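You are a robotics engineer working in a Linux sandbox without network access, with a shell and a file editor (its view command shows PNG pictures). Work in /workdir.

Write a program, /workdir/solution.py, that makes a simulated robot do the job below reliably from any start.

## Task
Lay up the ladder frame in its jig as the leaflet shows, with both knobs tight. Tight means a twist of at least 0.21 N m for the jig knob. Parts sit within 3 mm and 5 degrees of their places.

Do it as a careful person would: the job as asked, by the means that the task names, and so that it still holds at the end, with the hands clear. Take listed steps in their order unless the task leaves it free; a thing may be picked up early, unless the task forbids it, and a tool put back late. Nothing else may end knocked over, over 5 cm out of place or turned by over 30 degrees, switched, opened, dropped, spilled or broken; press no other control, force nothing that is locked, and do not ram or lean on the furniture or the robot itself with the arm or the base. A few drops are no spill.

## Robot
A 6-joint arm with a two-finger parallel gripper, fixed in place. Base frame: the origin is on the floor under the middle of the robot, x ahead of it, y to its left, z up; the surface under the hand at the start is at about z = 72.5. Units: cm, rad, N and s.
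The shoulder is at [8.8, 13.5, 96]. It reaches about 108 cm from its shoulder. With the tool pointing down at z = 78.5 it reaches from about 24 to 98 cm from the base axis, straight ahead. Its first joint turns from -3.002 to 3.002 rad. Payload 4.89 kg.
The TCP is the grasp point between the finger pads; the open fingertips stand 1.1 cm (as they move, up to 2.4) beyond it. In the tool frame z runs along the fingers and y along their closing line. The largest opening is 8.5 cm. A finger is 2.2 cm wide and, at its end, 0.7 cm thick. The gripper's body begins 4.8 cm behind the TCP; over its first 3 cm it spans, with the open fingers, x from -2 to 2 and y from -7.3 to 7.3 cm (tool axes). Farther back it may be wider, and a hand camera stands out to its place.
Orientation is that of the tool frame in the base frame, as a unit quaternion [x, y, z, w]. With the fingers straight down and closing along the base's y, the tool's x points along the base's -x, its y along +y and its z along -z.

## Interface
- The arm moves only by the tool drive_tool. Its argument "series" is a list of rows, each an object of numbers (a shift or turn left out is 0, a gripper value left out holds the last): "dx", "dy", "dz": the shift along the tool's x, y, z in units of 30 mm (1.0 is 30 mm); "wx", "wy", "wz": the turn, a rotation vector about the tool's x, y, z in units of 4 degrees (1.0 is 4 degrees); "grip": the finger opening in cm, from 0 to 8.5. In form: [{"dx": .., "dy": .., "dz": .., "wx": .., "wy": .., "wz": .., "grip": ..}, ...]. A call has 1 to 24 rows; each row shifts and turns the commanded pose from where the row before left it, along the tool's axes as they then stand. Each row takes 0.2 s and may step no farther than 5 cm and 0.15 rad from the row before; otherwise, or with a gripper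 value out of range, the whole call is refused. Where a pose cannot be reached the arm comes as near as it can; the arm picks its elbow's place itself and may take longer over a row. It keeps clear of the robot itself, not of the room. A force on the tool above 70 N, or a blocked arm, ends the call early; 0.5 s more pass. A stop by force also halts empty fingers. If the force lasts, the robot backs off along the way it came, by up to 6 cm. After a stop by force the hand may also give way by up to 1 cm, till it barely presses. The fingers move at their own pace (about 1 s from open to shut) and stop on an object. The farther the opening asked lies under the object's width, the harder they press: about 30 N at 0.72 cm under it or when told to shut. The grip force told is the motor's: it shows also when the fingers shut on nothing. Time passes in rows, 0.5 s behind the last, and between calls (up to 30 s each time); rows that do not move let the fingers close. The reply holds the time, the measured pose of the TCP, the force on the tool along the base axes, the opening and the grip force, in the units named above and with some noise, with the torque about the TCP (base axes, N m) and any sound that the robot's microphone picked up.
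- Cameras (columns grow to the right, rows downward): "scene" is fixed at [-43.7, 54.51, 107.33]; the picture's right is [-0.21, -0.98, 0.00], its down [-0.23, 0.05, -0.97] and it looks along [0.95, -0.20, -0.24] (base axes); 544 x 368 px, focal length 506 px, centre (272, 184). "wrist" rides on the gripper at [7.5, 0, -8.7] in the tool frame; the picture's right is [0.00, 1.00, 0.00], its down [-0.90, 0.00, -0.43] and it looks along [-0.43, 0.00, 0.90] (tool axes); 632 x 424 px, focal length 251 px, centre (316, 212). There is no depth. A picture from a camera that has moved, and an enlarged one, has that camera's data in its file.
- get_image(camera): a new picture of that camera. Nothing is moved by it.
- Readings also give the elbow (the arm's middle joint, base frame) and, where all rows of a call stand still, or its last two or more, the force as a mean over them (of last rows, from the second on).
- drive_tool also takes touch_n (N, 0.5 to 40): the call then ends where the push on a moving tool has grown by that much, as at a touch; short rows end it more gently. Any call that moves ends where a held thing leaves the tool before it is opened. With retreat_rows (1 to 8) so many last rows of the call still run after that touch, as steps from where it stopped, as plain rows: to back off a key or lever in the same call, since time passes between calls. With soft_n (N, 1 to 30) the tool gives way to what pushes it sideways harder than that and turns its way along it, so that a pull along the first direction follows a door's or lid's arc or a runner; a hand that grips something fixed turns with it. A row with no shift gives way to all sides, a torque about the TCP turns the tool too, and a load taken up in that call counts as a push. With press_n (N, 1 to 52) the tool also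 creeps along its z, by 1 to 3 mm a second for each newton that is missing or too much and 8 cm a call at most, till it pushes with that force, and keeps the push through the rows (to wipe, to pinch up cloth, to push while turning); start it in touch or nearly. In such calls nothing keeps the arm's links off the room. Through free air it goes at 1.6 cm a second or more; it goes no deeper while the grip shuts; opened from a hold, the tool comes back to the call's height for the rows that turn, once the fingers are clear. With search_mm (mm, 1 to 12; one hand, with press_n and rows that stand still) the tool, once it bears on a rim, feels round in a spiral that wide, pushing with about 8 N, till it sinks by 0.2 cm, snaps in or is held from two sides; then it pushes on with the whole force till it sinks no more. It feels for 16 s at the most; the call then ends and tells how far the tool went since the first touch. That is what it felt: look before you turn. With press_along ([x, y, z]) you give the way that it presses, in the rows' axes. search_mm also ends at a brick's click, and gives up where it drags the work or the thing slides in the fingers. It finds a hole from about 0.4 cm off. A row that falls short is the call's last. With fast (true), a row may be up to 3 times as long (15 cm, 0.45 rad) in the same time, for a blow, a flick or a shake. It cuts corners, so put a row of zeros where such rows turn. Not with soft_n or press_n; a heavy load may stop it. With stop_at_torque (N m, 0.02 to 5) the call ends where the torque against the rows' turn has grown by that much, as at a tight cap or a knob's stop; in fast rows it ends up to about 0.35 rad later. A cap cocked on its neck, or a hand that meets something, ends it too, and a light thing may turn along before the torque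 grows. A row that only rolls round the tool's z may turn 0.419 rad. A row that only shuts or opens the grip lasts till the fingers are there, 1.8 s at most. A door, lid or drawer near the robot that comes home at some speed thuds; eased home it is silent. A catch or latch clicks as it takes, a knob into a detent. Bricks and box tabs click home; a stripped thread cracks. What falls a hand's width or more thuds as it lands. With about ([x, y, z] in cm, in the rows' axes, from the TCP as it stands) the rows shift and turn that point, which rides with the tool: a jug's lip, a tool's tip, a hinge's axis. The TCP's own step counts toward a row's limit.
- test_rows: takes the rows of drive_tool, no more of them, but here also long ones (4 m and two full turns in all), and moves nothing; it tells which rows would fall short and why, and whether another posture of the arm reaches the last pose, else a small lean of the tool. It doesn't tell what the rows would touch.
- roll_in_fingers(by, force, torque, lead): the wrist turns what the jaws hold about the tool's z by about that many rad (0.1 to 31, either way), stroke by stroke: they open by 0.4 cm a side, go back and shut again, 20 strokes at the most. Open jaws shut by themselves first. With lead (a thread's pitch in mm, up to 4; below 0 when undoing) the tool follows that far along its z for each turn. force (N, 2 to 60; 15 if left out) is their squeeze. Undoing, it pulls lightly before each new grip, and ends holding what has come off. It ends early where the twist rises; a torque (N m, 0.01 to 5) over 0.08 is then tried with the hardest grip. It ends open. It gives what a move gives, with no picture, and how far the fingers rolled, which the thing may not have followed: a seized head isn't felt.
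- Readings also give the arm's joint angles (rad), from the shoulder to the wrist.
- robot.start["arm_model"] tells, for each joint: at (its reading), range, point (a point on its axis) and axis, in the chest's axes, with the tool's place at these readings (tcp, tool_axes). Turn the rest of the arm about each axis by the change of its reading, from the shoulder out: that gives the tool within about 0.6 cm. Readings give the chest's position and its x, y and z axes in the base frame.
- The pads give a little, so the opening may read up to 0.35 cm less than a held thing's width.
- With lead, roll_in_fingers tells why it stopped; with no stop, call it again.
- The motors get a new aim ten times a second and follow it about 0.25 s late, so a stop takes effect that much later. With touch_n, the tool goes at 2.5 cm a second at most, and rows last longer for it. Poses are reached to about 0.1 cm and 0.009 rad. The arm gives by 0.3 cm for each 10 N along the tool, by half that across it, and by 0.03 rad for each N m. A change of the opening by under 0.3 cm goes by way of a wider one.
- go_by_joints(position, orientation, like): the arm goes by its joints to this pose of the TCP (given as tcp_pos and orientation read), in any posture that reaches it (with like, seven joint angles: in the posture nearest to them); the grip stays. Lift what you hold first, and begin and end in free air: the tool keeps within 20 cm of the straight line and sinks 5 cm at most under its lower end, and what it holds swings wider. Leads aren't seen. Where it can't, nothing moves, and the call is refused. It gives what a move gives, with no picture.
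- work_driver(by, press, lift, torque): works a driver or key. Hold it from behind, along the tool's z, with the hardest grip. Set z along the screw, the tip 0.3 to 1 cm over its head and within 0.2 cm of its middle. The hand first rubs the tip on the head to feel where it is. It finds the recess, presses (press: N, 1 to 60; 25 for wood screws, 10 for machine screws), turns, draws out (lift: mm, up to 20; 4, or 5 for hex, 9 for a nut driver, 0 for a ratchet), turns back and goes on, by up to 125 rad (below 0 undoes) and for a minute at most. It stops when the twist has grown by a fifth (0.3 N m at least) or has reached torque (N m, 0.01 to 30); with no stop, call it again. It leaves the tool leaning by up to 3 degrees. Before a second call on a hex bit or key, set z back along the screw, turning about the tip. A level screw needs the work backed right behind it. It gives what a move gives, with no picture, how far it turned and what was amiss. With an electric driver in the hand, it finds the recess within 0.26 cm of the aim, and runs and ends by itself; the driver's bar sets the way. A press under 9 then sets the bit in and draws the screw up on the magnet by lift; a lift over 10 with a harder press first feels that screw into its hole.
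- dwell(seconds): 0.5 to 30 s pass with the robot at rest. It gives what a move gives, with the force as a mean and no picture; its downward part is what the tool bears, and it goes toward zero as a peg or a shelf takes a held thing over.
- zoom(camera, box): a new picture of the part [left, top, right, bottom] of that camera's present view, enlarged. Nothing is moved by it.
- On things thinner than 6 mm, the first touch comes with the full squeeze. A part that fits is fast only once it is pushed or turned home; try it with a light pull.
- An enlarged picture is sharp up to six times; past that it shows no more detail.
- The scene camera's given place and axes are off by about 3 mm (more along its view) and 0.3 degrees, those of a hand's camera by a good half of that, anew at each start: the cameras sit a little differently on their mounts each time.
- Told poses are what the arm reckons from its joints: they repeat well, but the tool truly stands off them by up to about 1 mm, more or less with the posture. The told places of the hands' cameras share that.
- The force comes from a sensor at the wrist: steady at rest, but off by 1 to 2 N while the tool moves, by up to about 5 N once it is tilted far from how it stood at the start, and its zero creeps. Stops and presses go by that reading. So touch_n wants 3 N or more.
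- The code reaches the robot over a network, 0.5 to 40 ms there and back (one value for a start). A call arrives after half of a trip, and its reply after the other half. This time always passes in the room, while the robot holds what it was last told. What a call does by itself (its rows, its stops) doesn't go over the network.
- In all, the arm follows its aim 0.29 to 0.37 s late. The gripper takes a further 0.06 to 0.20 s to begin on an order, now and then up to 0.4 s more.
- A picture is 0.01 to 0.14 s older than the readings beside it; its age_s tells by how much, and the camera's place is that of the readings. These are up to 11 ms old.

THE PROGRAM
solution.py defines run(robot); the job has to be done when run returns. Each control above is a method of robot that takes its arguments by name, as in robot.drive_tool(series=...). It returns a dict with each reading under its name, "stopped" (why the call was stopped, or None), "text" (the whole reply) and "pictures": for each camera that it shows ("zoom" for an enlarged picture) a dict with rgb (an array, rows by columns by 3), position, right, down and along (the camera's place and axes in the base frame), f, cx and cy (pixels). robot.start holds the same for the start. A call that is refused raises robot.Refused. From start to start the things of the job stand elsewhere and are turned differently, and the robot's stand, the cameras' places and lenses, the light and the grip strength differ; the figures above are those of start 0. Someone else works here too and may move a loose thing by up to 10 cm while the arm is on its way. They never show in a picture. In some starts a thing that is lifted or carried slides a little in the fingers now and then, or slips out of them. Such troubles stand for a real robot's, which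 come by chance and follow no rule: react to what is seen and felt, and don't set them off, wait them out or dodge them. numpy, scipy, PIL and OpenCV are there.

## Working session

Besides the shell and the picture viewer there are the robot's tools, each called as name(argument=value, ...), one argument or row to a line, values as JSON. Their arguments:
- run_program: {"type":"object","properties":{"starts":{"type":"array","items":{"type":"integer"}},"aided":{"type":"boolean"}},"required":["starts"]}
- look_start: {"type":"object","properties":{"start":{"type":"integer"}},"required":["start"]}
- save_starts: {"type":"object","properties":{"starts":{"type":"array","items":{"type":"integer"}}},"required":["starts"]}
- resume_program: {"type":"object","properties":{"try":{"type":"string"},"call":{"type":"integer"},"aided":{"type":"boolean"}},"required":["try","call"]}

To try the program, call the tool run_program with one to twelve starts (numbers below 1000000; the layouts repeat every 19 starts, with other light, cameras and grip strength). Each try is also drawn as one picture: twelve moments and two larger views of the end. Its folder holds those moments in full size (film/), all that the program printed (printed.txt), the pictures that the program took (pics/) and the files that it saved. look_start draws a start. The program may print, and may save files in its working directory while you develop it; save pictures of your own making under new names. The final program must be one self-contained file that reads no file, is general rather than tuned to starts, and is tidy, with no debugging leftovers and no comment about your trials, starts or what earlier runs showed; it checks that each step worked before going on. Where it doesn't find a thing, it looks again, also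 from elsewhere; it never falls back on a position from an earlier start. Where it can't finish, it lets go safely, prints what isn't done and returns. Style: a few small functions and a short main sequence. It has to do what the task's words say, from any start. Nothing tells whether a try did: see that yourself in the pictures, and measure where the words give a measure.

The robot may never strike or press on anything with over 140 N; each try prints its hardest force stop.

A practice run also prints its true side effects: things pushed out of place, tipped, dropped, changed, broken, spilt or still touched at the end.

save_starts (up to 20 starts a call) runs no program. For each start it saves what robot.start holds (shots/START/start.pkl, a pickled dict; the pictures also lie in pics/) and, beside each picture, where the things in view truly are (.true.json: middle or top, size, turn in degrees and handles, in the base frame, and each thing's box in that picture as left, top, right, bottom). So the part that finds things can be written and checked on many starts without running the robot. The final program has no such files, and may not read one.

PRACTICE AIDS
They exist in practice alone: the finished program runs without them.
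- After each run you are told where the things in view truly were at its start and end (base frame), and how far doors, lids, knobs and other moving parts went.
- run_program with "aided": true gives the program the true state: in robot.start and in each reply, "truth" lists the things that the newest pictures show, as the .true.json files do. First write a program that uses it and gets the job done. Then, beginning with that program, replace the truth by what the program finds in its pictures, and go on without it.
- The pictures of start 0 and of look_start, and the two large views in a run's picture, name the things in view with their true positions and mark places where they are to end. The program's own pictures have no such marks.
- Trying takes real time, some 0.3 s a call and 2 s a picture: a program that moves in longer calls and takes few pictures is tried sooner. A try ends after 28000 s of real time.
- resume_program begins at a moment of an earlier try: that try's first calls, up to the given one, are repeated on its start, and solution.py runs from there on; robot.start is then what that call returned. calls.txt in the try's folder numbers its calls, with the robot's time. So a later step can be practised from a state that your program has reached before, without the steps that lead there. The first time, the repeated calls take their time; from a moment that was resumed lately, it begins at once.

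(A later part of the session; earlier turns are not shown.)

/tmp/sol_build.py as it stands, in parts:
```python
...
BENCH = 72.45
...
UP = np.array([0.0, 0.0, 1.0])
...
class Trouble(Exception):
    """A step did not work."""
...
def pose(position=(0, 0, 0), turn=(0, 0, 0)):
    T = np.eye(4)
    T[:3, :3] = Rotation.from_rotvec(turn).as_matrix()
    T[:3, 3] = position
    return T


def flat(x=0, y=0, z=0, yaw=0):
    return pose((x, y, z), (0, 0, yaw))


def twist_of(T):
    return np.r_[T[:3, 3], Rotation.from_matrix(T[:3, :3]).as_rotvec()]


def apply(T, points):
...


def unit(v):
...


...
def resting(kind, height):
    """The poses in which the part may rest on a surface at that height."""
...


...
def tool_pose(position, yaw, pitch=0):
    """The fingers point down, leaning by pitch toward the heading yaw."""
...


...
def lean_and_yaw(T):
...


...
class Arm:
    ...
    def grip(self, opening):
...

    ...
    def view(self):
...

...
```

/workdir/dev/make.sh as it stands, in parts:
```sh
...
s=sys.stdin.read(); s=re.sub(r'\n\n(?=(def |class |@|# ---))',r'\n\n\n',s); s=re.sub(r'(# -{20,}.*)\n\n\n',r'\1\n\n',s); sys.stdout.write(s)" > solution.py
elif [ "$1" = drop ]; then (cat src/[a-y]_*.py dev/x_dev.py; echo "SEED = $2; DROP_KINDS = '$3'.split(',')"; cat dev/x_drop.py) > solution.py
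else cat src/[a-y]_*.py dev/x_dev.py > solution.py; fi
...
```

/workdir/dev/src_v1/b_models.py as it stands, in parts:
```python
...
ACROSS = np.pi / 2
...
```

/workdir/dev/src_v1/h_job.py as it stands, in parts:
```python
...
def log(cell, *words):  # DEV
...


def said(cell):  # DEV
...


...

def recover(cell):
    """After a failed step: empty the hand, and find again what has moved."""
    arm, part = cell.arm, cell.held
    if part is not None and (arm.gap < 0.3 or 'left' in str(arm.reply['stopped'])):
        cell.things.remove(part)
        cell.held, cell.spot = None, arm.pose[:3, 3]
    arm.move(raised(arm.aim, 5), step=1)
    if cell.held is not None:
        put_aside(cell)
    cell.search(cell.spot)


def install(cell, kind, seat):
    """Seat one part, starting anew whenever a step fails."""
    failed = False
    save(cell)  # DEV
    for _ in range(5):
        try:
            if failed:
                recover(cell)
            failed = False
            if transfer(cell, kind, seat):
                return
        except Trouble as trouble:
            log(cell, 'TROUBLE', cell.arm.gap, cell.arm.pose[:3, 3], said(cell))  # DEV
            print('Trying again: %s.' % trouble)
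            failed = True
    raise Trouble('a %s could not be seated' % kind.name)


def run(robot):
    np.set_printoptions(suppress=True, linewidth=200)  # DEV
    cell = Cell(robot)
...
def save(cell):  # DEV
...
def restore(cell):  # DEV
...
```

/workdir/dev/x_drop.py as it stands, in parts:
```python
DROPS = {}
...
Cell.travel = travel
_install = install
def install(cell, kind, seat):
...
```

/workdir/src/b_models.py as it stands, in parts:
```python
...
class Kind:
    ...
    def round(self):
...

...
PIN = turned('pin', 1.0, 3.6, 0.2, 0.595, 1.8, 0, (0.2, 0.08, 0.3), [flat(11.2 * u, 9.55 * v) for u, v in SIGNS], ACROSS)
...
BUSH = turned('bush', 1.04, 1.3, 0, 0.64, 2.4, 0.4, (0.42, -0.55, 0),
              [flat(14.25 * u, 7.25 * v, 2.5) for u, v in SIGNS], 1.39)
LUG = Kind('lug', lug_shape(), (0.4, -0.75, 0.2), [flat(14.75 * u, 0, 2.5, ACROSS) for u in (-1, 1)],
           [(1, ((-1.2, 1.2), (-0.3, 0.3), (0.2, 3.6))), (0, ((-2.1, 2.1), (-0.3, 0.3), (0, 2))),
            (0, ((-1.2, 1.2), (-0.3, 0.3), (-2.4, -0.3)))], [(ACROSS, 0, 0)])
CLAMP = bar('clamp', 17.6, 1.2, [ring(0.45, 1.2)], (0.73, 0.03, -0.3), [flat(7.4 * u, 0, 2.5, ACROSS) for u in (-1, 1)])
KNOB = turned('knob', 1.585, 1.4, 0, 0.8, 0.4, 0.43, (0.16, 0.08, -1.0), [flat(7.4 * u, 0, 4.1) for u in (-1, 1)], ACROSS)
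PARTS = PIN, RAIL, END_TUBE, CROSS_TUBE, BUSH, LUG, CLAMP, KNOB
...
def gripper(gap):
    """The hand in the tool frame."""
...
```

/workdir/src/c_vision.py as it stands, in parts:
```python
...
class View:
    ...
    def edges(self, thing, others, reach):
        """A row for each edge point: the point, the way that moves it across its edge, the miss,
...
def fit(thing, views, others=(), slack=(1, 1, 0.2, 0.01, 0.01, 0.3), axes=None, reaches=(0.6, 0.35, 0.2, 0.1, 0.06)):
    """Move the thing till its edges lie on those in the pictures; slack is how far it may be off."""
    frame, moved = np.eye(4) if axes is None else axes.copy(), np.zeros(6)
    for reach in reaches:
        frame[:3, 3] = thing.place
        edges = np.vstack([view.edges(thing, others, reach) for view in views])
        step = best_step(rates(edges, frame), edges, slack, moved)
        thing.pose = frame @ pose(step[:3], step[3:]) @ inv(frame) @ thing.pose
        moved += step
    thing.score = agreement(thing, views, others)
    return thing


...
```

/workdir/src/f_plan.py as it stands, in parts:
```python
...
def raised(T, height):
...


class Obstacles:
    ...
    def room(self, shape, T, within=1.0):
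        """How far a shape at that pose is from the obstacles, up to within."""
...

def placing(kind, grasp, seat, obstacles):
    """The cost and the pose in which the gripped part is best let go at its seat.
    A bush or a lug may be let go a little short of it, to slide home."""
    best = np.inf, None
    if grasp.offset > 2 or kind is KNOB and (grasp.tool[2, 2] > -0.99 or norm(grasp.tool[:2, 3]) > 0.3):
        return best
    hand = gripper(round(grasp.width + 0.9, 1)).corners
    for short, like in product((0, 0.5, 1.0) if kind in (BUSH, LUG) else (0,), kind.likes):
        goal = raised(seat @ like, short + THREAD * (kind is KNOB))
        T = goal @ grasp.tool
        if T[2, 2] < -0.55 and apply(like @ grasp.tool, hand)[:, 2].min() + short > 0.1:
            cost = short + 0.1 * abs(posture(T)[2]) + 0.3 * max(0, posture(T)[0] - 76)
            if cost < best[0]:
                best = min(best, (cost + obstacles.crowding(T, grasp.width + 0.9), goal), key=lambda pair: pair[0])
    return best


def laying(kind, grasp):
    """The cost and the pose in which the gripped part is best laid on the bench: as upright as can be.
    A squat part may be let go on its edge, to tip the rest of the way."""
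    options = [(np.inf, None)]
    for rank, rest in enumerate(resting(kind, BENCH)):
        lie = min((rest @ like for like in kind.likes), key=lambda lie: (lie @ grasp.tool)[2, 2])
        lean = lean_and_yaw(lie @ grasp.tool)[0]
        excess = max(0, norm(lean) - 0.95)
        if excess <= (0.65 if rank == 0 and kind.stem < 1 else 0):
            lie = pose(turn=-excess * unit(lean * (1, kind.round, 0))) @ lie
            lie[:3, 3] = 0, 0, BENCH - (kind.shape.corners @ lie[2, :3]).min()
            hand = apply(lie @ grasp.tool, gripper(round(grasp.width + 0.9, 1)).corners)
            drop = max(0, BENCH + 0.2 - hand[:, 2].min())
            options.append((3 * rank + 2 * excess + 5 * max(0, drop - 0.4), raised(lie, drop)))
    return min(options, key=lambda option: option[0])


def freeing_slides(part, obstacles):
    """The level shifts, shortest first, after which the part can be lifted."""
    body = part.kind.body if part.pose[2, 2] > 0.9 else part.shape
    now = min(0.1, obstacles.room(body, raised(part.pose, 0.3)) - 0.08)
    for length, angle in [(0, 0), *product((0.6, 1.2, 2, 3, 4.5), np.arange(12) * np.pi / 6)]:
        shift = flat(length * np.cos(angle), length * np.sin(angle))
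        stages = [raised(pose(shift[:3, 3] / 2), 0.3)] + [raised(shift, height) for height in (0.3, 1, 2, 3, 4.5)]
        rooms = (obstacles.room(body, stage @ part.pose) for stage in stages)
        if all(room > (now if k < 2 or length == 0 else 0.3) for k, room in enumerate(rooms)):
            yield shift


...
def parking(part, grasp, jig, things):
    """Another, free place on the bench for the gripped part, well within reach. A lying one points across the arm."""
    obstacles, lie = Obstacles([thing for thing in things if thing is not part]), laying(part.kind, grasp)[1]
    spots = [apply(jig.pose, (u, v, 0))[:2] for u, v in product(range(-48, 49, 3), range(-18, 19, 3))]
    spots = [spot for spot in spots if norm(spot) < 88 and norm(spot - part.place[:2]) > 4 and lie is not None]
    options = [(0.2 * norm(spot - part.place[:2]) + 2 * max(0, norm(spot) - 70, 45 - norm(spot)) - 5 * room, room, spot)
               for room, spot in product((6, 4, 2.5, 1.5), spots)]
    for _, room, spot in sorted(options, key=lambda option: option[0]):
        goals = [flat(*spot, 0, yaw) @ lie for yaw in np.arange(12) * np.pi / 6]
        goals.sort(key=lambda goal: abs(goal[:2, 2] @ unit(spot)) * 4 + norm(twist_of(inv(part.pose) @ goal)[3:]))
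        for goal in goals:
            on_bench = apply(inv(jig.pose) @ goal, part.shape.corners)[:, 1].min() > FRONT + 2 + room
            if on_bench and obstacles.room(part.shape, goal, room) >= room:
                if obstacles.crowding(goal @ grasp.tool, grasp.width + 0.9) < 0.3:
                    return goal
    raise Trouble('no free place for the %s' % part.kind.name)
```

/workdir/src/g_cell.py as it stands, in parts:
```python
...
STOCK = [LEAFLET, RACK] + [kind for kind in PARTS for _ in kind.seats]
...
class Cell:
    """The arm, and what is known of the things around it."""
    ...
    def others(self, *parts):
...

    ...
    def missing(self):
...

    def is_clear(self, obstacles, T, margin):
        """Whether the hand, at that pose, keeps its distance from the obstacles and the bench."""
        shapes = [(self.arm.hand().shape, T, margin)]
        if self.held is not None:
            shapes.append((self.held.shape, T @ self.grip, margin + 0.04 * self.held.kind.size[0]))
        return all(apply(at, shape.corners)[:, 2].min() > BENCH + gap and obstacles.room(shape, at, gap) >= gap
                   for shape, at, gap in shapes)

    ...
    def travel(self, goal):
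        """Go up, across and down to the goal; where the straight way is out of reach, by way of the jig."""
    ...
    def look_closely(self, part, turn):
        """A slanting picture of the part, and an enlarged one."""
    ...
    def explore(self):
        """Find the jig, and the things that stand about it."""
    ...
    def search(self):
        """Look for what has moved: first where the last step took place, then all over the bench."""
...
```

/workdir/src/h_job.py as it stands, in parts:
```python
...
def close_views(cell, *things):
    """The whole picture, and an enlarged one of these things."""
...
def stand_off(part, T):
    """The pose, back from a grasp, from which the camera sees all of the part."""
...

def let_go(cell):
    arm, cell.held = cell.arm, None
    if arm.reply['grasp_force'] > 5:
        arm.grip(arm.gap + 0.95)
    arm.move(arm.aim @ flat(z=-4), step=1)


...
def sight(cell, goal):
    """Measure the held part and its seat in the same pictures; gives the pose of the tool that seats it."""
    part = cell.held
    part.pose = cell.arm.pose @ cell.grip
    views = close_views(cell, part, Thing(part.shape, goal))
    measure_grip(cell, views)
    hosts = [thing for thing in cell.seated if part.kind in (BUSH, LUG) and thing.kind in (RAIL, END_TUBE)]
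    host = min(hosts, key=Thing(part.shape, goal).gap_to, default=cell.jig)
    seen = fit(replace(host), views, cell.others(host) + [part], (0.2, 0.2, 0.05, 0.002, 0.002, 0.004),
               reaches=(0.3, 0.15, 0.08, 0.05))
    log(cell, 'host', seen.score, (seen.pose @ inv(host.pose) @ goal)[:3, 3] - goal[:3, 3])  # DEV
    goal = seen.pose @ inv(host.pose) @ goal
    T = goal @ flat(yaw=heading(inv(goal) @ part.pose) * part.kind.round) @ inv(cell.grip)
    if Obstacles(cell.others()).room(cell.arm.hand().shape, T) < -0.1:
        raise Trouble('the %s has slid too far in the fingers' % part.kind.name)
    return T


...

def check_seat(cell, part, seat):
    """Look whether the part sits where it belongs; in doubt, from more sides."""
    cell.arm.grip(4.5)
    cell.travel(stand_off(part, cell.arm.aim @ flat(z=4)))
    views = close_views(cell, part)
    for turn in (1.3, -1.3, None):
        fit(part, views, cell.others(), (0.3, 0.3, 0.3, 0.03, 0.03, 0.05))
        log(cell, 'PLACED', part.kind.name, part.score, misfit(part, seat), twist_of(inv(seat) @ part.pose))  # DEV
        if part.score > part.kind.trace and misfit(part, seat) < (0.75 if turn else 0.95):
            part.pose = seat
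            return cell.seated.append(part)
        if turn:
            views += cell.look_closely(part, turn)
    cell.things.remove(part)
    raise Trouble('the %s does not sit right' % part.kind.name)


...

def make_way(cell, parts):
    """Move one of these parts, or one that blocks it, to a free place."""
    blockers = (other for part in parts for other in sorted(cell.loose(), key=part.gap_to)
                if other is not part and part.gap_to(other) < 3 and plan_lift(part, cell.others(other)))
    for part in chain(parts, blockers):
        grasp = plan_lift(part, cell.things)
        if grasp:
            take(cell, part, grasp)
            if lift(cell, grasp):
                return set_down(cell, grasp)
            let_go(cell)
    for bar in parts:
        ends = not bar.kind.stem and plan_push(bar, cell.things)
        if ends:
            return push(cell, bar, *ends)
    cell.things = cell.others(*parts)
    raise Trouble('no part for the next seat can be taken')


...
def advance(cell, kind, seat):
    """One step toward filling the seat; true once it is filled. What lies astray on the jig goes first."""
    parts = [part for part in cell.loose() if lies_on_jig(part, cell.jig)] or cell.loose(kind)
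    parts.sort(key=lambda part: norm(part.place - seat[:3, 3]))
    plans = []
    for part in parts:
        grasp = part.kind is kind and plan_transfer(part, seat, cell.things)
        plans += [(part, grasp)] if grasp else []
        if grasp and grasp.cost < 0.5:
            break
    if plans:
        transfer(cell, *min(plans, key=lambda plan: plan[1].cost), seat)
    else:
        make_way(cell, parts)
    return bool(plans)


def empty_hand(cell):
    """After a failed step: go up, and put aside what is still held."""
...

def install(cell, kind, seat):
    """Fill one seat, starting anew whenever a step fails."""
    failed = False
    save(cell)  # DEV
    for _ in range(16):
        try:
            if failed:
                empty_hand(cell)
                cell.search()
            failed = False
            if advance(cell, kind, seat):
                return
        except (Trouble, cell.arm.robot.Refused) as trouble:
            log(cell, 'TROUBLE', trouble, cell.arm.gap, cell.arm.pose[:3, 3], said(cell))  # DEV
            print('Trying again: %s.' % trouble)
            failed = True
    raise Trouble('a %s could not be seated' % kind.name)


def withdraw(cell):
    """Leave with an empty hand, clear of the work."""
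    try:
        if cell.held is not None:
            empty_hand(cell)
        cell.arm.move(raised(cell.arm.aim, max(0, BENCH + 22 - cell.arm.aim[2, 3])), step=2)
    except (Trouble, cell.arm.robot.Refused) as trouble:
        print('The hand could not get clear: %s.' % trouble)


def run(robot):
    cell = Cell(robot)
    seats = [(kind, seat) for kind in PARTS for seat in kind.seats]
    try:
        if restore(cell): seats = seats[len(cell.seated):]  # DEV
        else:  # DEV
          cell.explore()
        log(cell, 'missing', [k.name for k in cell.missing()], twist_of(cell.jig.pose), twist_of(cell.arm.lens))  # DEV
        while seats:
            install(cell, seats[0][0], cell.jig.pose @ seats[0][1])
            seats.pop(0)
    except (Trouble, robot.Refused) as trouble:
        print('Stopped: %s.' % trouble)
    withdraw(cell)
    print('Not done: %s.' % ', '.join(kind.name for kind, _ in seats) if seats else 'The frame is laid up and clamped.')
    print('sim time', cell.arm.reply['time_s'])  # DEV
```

View /tmp/m.png

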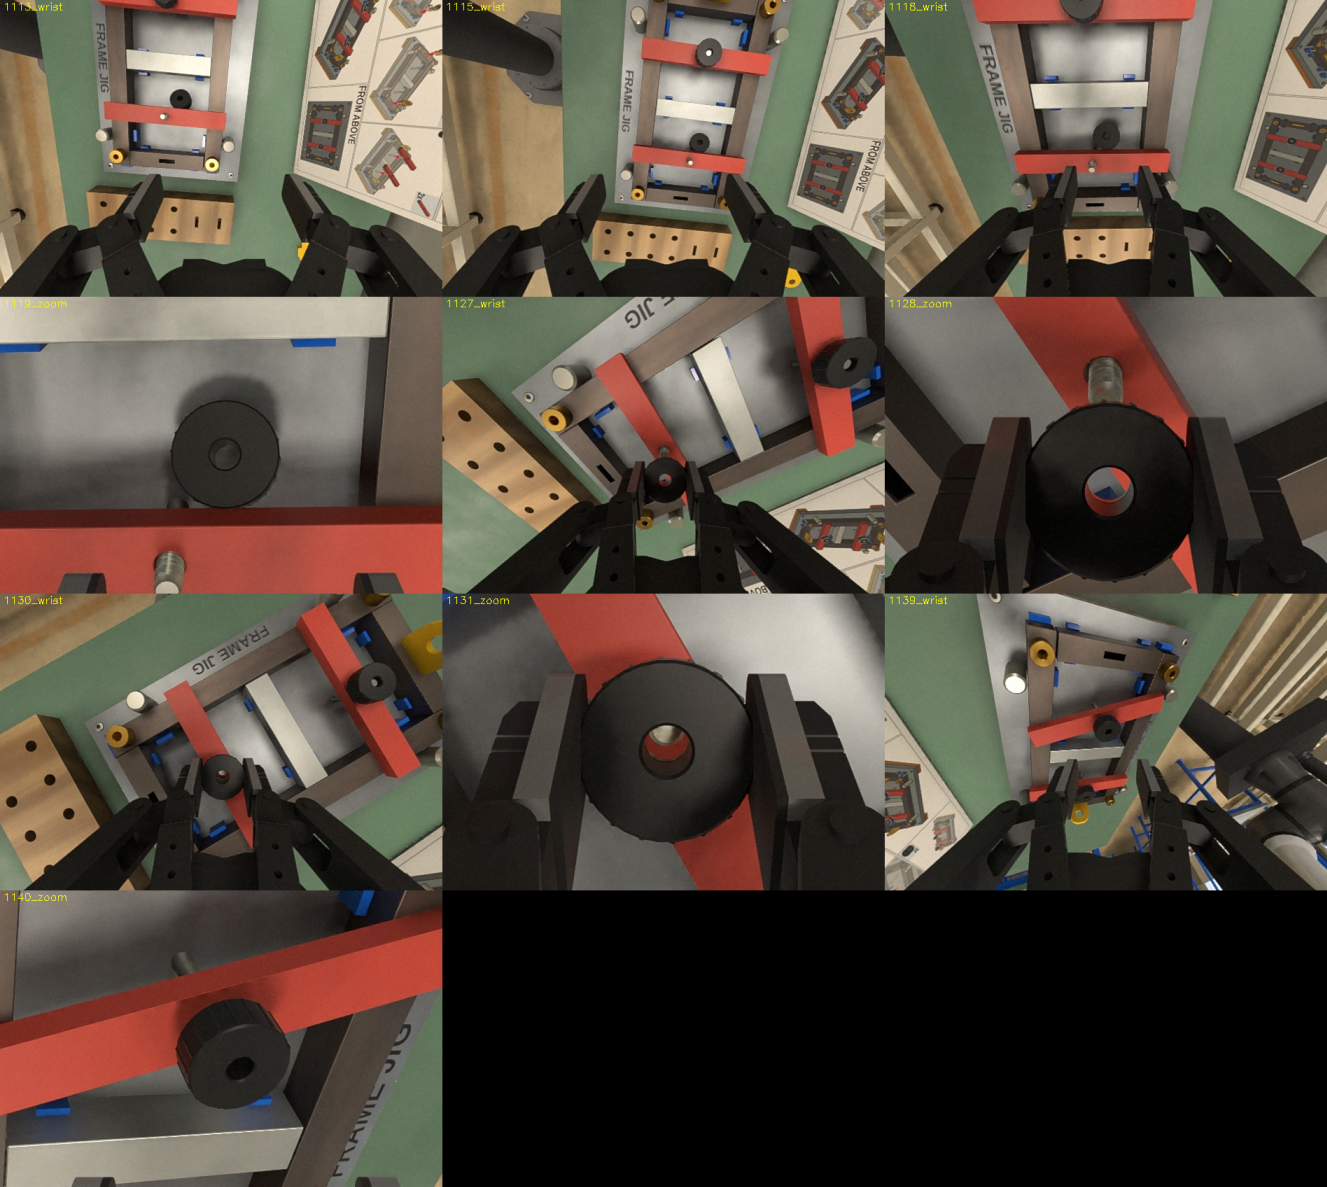

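```bash
cd /workdir; python - <<'E'
def sub(f,a,b):
    s=open(f).read(); assert s.count(a)==1,(f,a,s.count(a)); open(f,'w').write(s.replace(a,b))
sub('src/b_models.py','''(-2.4, -0.3)))], [(ACROSS, 0, 0)])''','''(-2.4, -0.3)))], [(ACROSS, 0, 0), (0, ACROSS, 0)])''')
sub('src/f_plan.py','''def placing(kind, grasp, seat, obstacles):''','''def wobbles(kind, tool):
    """Whether it is a knob that the tool, holding it so, would not turn about its own axis."""
    return kind is KNOB and (tool[2, 2] > -0.99 or norm(tool[:2, 3]) > 0.3)


def placing(kind, grasp, seat, obstacles):''')
sub('src/f_plan.py','''    if grasp.offset > 2 or kind is KNOB and (grasp.tool[2, 2] > -0.99 or norm(grasp.tool[:2, 3]) > 0.3):
''','''    if grasp.offset > 2 or wobbles(kind, grasp.tool):
''')
s=open('src/f_plan.py').read()
a=s.index('def laying('); b=s.index('def freeing_slides')
s=s[:a]+'''def laying(kind, grasp):
    """The cost and the pose in which the gripped part is best laid on the bench: as upright as can be.
    A squat part may be let go on its edge, to tip the rest of the way; at worst, it is let go as it hangs."""
    lies, options = [(12, tool_pose((0, 0, 0), 0) @ inv(grasp.tool))], []
    for rank, rest in enumerate(resting(kind, BENCH)):
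        lie = min((rest @ like for like in kind.likes), key=lambda lie: (lie @ grasp.tool)[2, 2])
        lean = lean_and_yaw(lie @ grasp.tool)[0]
        excess = max(0, norm(lean) - 0.95)
        if excess <= (0.65 if rank == 0 and kind.stem < 1 else 0):
            lies.append((3 * rank + 2 * excess, pose(turn=-excess * unit(lean * (1, kind.round, 0))) @ lie))
    for cost, lie in lies:
        lie[:3, 3] = 0, 0, BENCH - (kind.shape.corners @ lie[2, :3]).min()
        hand = apply(lie @ grasp.tool, gripper(round(grasp.width + 0.9, 1)).corners)
        drop = max(0, BENCH + 0.2 - hand[:, 2].min())
        options.append((cost + 5 * max(0, drop - 0.4), raised(lie, drop)))
    return min(options, key=lambda option: option[0])


'''+s[b:]
open('src/f_plan.py','w').write(s)
sub('src/f_plan.py',''' > 4 and lie is not None]''',''' > 4]''')
sub('src/h_job.py','''    if Obstacles(cell.others()).room(cell.arm.hand().shape, T) < -0.1:
''','''    if wobbles(part.kind, inv(cell.grip)) or Obstacles(cell.others()).room(cell.arm.hand().shape, T) < -0.1:
''')
sub('src/h_job.py','''def check_seat(cell, part, seat):
    """Look whether the part sits where it belongs; in doubt, from more sides."""
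    cell.arm.grip(4.5)
    cell.travel(stand_off(part, cell.arm.aim @ flat(z=4)))
    views = close_views(cell, part)
''','''def check_seat(cell, part, seat, views):
    """See whether the part sits where it belongs; in doubt, look from more sides."""
''')
sub('src/h_job.py','''    let_go(cell)
    check_seat(cell, part, seat)
''','''    let_go(cell)
    cell.arm.grip(4.5)
    cell.travel(stand_off(part, cell.arm.aim @ flat(z=4)))
    check_seat(cell, part, seat, close_views(cell, part))
''')
sub('src/h_job.py','''    """One step toward filling the seat; true once it is filled. What lies astray on the jig goes first."""''','''    """One step toward filling the seat. What lies astray on the jig goes first."""''')
sub('src/h_job.py','''        make_way(cell, parts)
    return bool(plans)
''','''        make_way(cell, parts)
''')
s=open('src/h_job.py').read()
a=s.index('def install('); b=s.index('def withdraw')
s=s[:a]+'''def recover(cell):
    """After a failed step: find what has moved, and look again at the clamps that no knob holds yet."""
    empty_hand(cell)
    cell.search()
    for clamp in [part for part in cell.seated if part.kind is CLAMP]:
        if all(norm(part.place - clamp.place) > 3 for part in cell.seated if part.kind is KNOB):
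            views = cell.look_closely(clamp, 0)
            cell.seated.remove(clamp)
            check_seat(cell, clamp, clamp.pose, views)


def seat_next_part(cell):
    """Fill one more seat, starting anew whenever a step fails."""
    count, failed = len(cell.seated), False
    save(cell)  # DEV
    for _ in range(16):
        kind, seat = cell.empty_seats()[0]
        try:
            if failed:
                recover(cell)
            failed = False
            advance(cell, kind, cell.jig.pose @ seat)
        except (Trouble, cell.arm.robot.Refused) as trouble:
            log(cell, 'TROUBLE', trouble, cell.arm.gap, cell.arm.pose[:3, 3], said(cell))  # DEV
            print('Trying again: %s.' % trouble)
            failed = True
        if len(cell.seated) > count:
            return
    raise Trouble('a %s could not be seated' % kind.name)


'''+s[b:]
a=s.index('def run(')
s=s[:a]+'''def run(robot):
    cell = Cell(robot)
    try:
        if not restore(cell):  # DEV
          cell.explore()
        log(cell, 'missing', [k.name for k in cell.missing()], twist_of(cell.jig.pose), twist_of(cell.arm.lens))  # DEV
        while cell.empty_seats():
            seat_next_part(cell)
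    except (Trouble, robot.Refused) as trouble:
        print('Stopped: %s.' % trouble)
    withdraw(cell)
    left = ', '.join(kind.name for kind, _ in cell.empty_seats())
    print('Not done: %s.' % left if left else 'The frame is laid up and clamped.')
    print('sim time', cell.arm.reply['time_s'])  # DEV
'''
open('src/h_job.py','w').write(s)
sub('src/g_cell.py','''    def is_clear(self''','''    def empty_seats(self):
        """The kinds and seats that are still to be filled, in the leaflet's order."""
        return [(kind, seat) for kind in PARTS for seat in kind.seats
                if not any(np.allclose(part.pose, self.jig.pose @ seat) for part in self.seated)]

    def is_clear(self''')
s=open('dev/x_drop.py').read()
a=s.index('_install = install')
s=s[:a]+'''_next = seat_next_part
def seat_next_part(cell):
    try:
        _next(cell)
    except Trouble as trouble:
        log(cell, 'GAVE UP', trouble); print('GAVE UP', trouble)
        kind, seat = cell.empty_seats()[0]
        if kind not in (PIN, BUSH, LUG): raise
        STOCK.remove(kind); kind.seats = [s for s in kind.seats if s is not seat]
        DROPS.clear()
'''
open('dev/x_drop.py','w').write(s)
E
sh dev/make.sh; sed -n '/^def check_seat/,/^def push/p' src/h_job.py
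```

```text
1488 solution.py
def check_seat(cell, part, seat, views):
    """See whether the part sits where it belongs; in doubt, look from more sides."""
    for turn in (1.3, -1.3, None):
        fit(part, views, cell.others(), (0.3, 0.3, 0.3, 0.03, 0.03, 0.05))
        log(cell, 'PLACED', part.kind.name, part.score, misfit(part, seat), twist_of(inv(seat) @ part.pose))  # DEV
        if part.score > part.kind.trace and misfit(part, seat) < (0.75 if turn else 0.95):
            part.pose = seat
            return cell.seated.append(part)
        if turn:
            views += cell.look_closely(part, turn)
    cell.things.remove(part)
    raise Trouble('the %s does not sit right' % part.kind.name)


def transfer(cell, part, grasp, seat):
    """Bring the part to its seat. A knob that already holds on its stud is only tightened."""
    goal = placing(part.kind, grasp, seat, Obstacles(cell.others(part)))[1]
    take(cell, part, grasp)
    if lift(cell, grasp):
        insert(cell, goal)
    elif part.kind is not KNOB or norm((part.place - seat[:3, 3])[:2]) > 0.4:
        let_go(cell)
        raise Trouble('the %s holds fast' % part.kind.name)
    part.pose, cell.held, cell.spot = seat, None, seat[:3, 3]
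    if part.kind is RAIL:
        cell.arm.feel(pose(0.2 * unit(seat[:3, 3] - cell.jig.place)) @ cell.arm.aim, 5, 0.1)     # out against the pins
        log(cell, 'pushed', cell.arm.reply['force'], cell.arm.reply['stopped'])  # DEV
    if part.kind is KNOB:
        tighten(cell.arm)
    let_go(cell)
    cell.arm.grip(4.5)
    cell.travel(stand_off(part, cell.arm.aim @ flat(z=4)))
    check_seat(cell, part, seat, close_views(cell, part))


def push(cell, bar, start, end):
```

```bash
cd /workdir; python - <<'E'
def sub(f,a,b):
    s=open(f).read(); assert s.count(a)==1,(f,a,s.count(a)); open(f,'w').write(s.replace(a,b))
sub('src/c_vision.py','''        edges = np.vstack([view.edges(thing, others, reach) for view in views])
''','''        edges = np.vstack([np.zeros((0, 9))] + [view.edges(thing, others, reach) for view in views])
''')
E
cat runs/0{17,20}*/log.txt | awk '/ seen /{k=$3} /in hand/ && k=="knob"{print}' | cut -c1-80 | head -40;  cat runs/0{17,20,21,22}*/log.txt | awk '/ seen /{k=$3} /in hand/ && $5-$4>0.025 {print k, $0}' | cut -c1-90 | head -40
```

```text
 687 in hand 0.71 0.71 [ 0.1   0.04  0.05  0.   -0.   -0.  ] 3.12 [0.6, -0.3, -1
 689 in hand 0.73 0.73 [-0.01 -0.01 -0.   -0.    0.    0.  ] 3.12 [0.6, -0.3, -0
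 888 in hand 0.77 0.77 [-0.03 -0.01 -0.02  0.   -0.   -0.  ] 3.12 [1.0, -0.2, -0
 890 in hand 0.75 0.75 [-0.01  0.02 -0.01  0.   -0.    0.  ] 3.12 [0.8, -0.2, -0
 652 in hand 0.78 0.78 [-0.09  0.09 -0.04  0.   -0.   -0.  ] 3.15 [-0.2, 0.5, 0.
 654 in hand 0.75 0.75 [ 0.01 -0.03  0.   -0.   -0.   -0.  ] 3.15 [-0.5, 1.3, 0.
 850 in hand 0.78 0.78 [-0.05  0.07 -0.03  0.   -0.   -0.  ] 3.21 [-0.3, 0.9, 0.
 851 in hand 0.77 0.77 [ 0.01 -0.01  0.   -0.   -0.   -0.  ] 3.21 [-0.8, 0.3, 0.
 735 in hand 0.77 0.77 [-0.07  0.05 -0.03  0.    0.   -0.  ] 3.19 [0.5, 0.0, -0.
 736 in hand 0.76 0.76 [-0.01  0.03 -0.01  0.   -0.   -0.  ] 3.19 [0.2, 0.3, 0.0
 966 in hand 0.73 0.73 [ 0.04  0.08  0.01  0.   -0.   -0.  ] 3.16 [-0.6, 0.8, 0.
 967 in hand 0.72 0.72 [ 0.02  0.01  0.01  0.   -0.   -0.  ] 3.16 [-0.7, 0.2, -0
 737 in hand 0.77 0.77 [ 0.06 -0.05  0.03 -0.   -0.   -0.  ] 3.17 [0.1, 0.3, -0.
 738 in hand 0.71 0.71 [ 0.05  0.01  0.02  0.   -0.    0.  ] 3.17 [-0.2, -0.1, 0
 966 in hand 0.76 0.76 [ 0.04 -0.05  0.02 -0.   -0.    0.  ] 3.2 [-0.1, 0.5, -0.
 967 in hand 0.73 0.73 [ 0.01  0.01  0.    0.   -0.    0.  ] 3.2 [0.4, 0.7, -0.1
 654 in hand 0.79 0.79 [ 0.03  0.01  0.02  0.   -0.   -0.  ] 3.11 [-0.8, 0.5, -0
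 655 in hand 0.74 0.74 [ 0.02 -0.01  0.01 -0.   -0.   -0.  ] 3.11 [-0.8, 1.2, -0
 860 in hand 0.79 0.79 [-0.02 -0.   -0.01 -0.   -0.    0.  ] 3.15 [-0.4, -0.2, -
 861 in hand 0.73 0.73 [-0. -0. -0. -0. -0. -0.] 3.15 [-0.4, 0.4, -0.2] [-0.05, 
 675 in hand 0.79 0.79 [ 0.04  0.04  0.02  0.   -0.   -0.  ] 3.19 [0.8, -0.8, -0
 676 in hand 0.75 0.75 [-0.    0.03 -0.    0.   -0.   -0.  ] 3.19 [0.7, 0.5, 0.1
 898 in hand 0.75 0.75 [ 0.08  0.03  0.03  0.   -0.01  0.  ] 3.19 [0.6, 0.1, -1.
 899 in hand 0.75 0.75 [ 0.02 -0.    0.01  0.   -0.   -0.  ] 3.19 [0.9, -0.7, -0
 625 in hand 0.72 0.72 [-0.01 -0.01 -0.    0.    0.   -0.  ] 3.13 [0.0, -0.9, -0
 626 in hand 0.69 0.72 [-0.05 -0.01  0.13 -0.   -0.    0.  ] 3.13 [0.0, -0.4, -0
 848 in hand 0.74 0.74 [ 0.03 -0.02  0.01  0.   -0.   -0.  ] 3.13 [-0.5, -0.8, -
 849 in hand 0.72 0.72 [ 0.03  0.    0.01  0.   -0.    0.  ] 3.13 [-0.3, -0.9, 0
 810 in hand 0.79 0.79 [-0.04  0.02 -0.02  0.   -0.    0.  ] 3.12 [-0.4, 0.9, 0.
 811 in hand 0.77 0.77 [ 0.   -0.03 -0.   -0.   -0.   -0.  ] 3.12 [0.1, -0.1, -0
1045 in hand 0.75 0.75 [-0.   -0.03 -0.   -0.   -0.   -0.  ] 3.12 [-0.8, 0.9, 0.
1046 in hand 0.76 0.76 [ 0.02  0.01  0.    0.   -0.    0.  ] 3.12 [-0.3, 0.2, 0.
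pin  164 in hand 0.51 0.6 [ 0.17  0.02 -0.06  0.01 -0.15 -0.  ] 1.99 [-0.1, -0.4, -1.1] [0
pin  166 in hand 0.6 0.63 [-0.02  0.    0.    0.   -0.04  0.  ] 1.99 [-1.0, -0.2, -1.2] [0
end  321 in hand 0.62 0.86 [ 0.24  0.    0.28  0.   -0.13 -0.01] 2.49 [0.1, -0.2, -2.3] [0
end  363 in hand 0.67 0.85 [-0.34 -0.06 -0.01 -0.01  0.13 -0.  ] 2.49 [0.0, -0.1, -2.4] [0
end  372 in hand 0.48 0.84 [-0.33 -0.   -0.07 -0.    0.15  0.  ] 2.49 [0.1, -0.2, -1.6] [0
bush  517 in hand 0.64 0.67 [-0.3   0.    0.33 -0.    0.03 -0.  ] 2.09 [0.1, 0.2, -1.1] [-
lug  607 in hand 0.69 0.77 [-0.2   0.03 -0.05 -0.01  0.    0.  ] 0.61 [0.1, 0.2, -1.2] [-0
lug  530 in hand 0.66 0.82 [-0.01 -0.    0.58  0.01 -0.01  0.  ] 0.59 [0.1, 0.2, -0.8] [0.
pin  176 in hand 0.38 0.69 [ 0.02 -0.02  0.88  0.01  0.    0.  ] 1.97 [0.1, -0.1, -0.9] [0
bush  379 in hand 0.7 0.73 [-0.05  0.    0.35 -0.   -0.01 -0.  ] 1.9 [0.5, -0.4, -0.3] [0.
knob  626 in hand 0.69 0.72 [-0.05 -0.01  0.13 -0.   -0.    0.  ] 3.13 [0.0, -0.4, -0.1] [
end  717 in hand 0.53 0.85 [-0.51 -0.01  1.26 -0.   -0.    0.01] 2.48 [-0.4, 0.2, -1.7] [-
lug 1406 in hand 0.7 0.73 [ 0.42  0.01  0.03  0.   -0.28  0.  ] 0.59 [1.2, -1.0, -3.3] [0.
lug 1429 in hand 0.67 0.73 [-0.78  0.02  0.14 -0.    0.28  0.  ] 0.59 [1.5, 0.0, -3.1] [0.
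lug 1451 in hand 0.64 0.71 [-0.2  -0.16 -0.76  0.02  0.4   0.02] 0.59 [1.1, -0.9, -3.0] [0
knob 2050 in hand 0.4 0.83 [ 0.75 -0.   -0.02  0.   -0.48 -0.  ] 3.07 [-0.8, 0.8, -0.4] [-
```

```bash
cd /workdir; sed -i 's/tool\[2, 2\] > -0.99 or/tool[2, 2] > -0.997 or/' src/f_plan.py; sh dev/make.sh
```

```text
1488 solution.py
```

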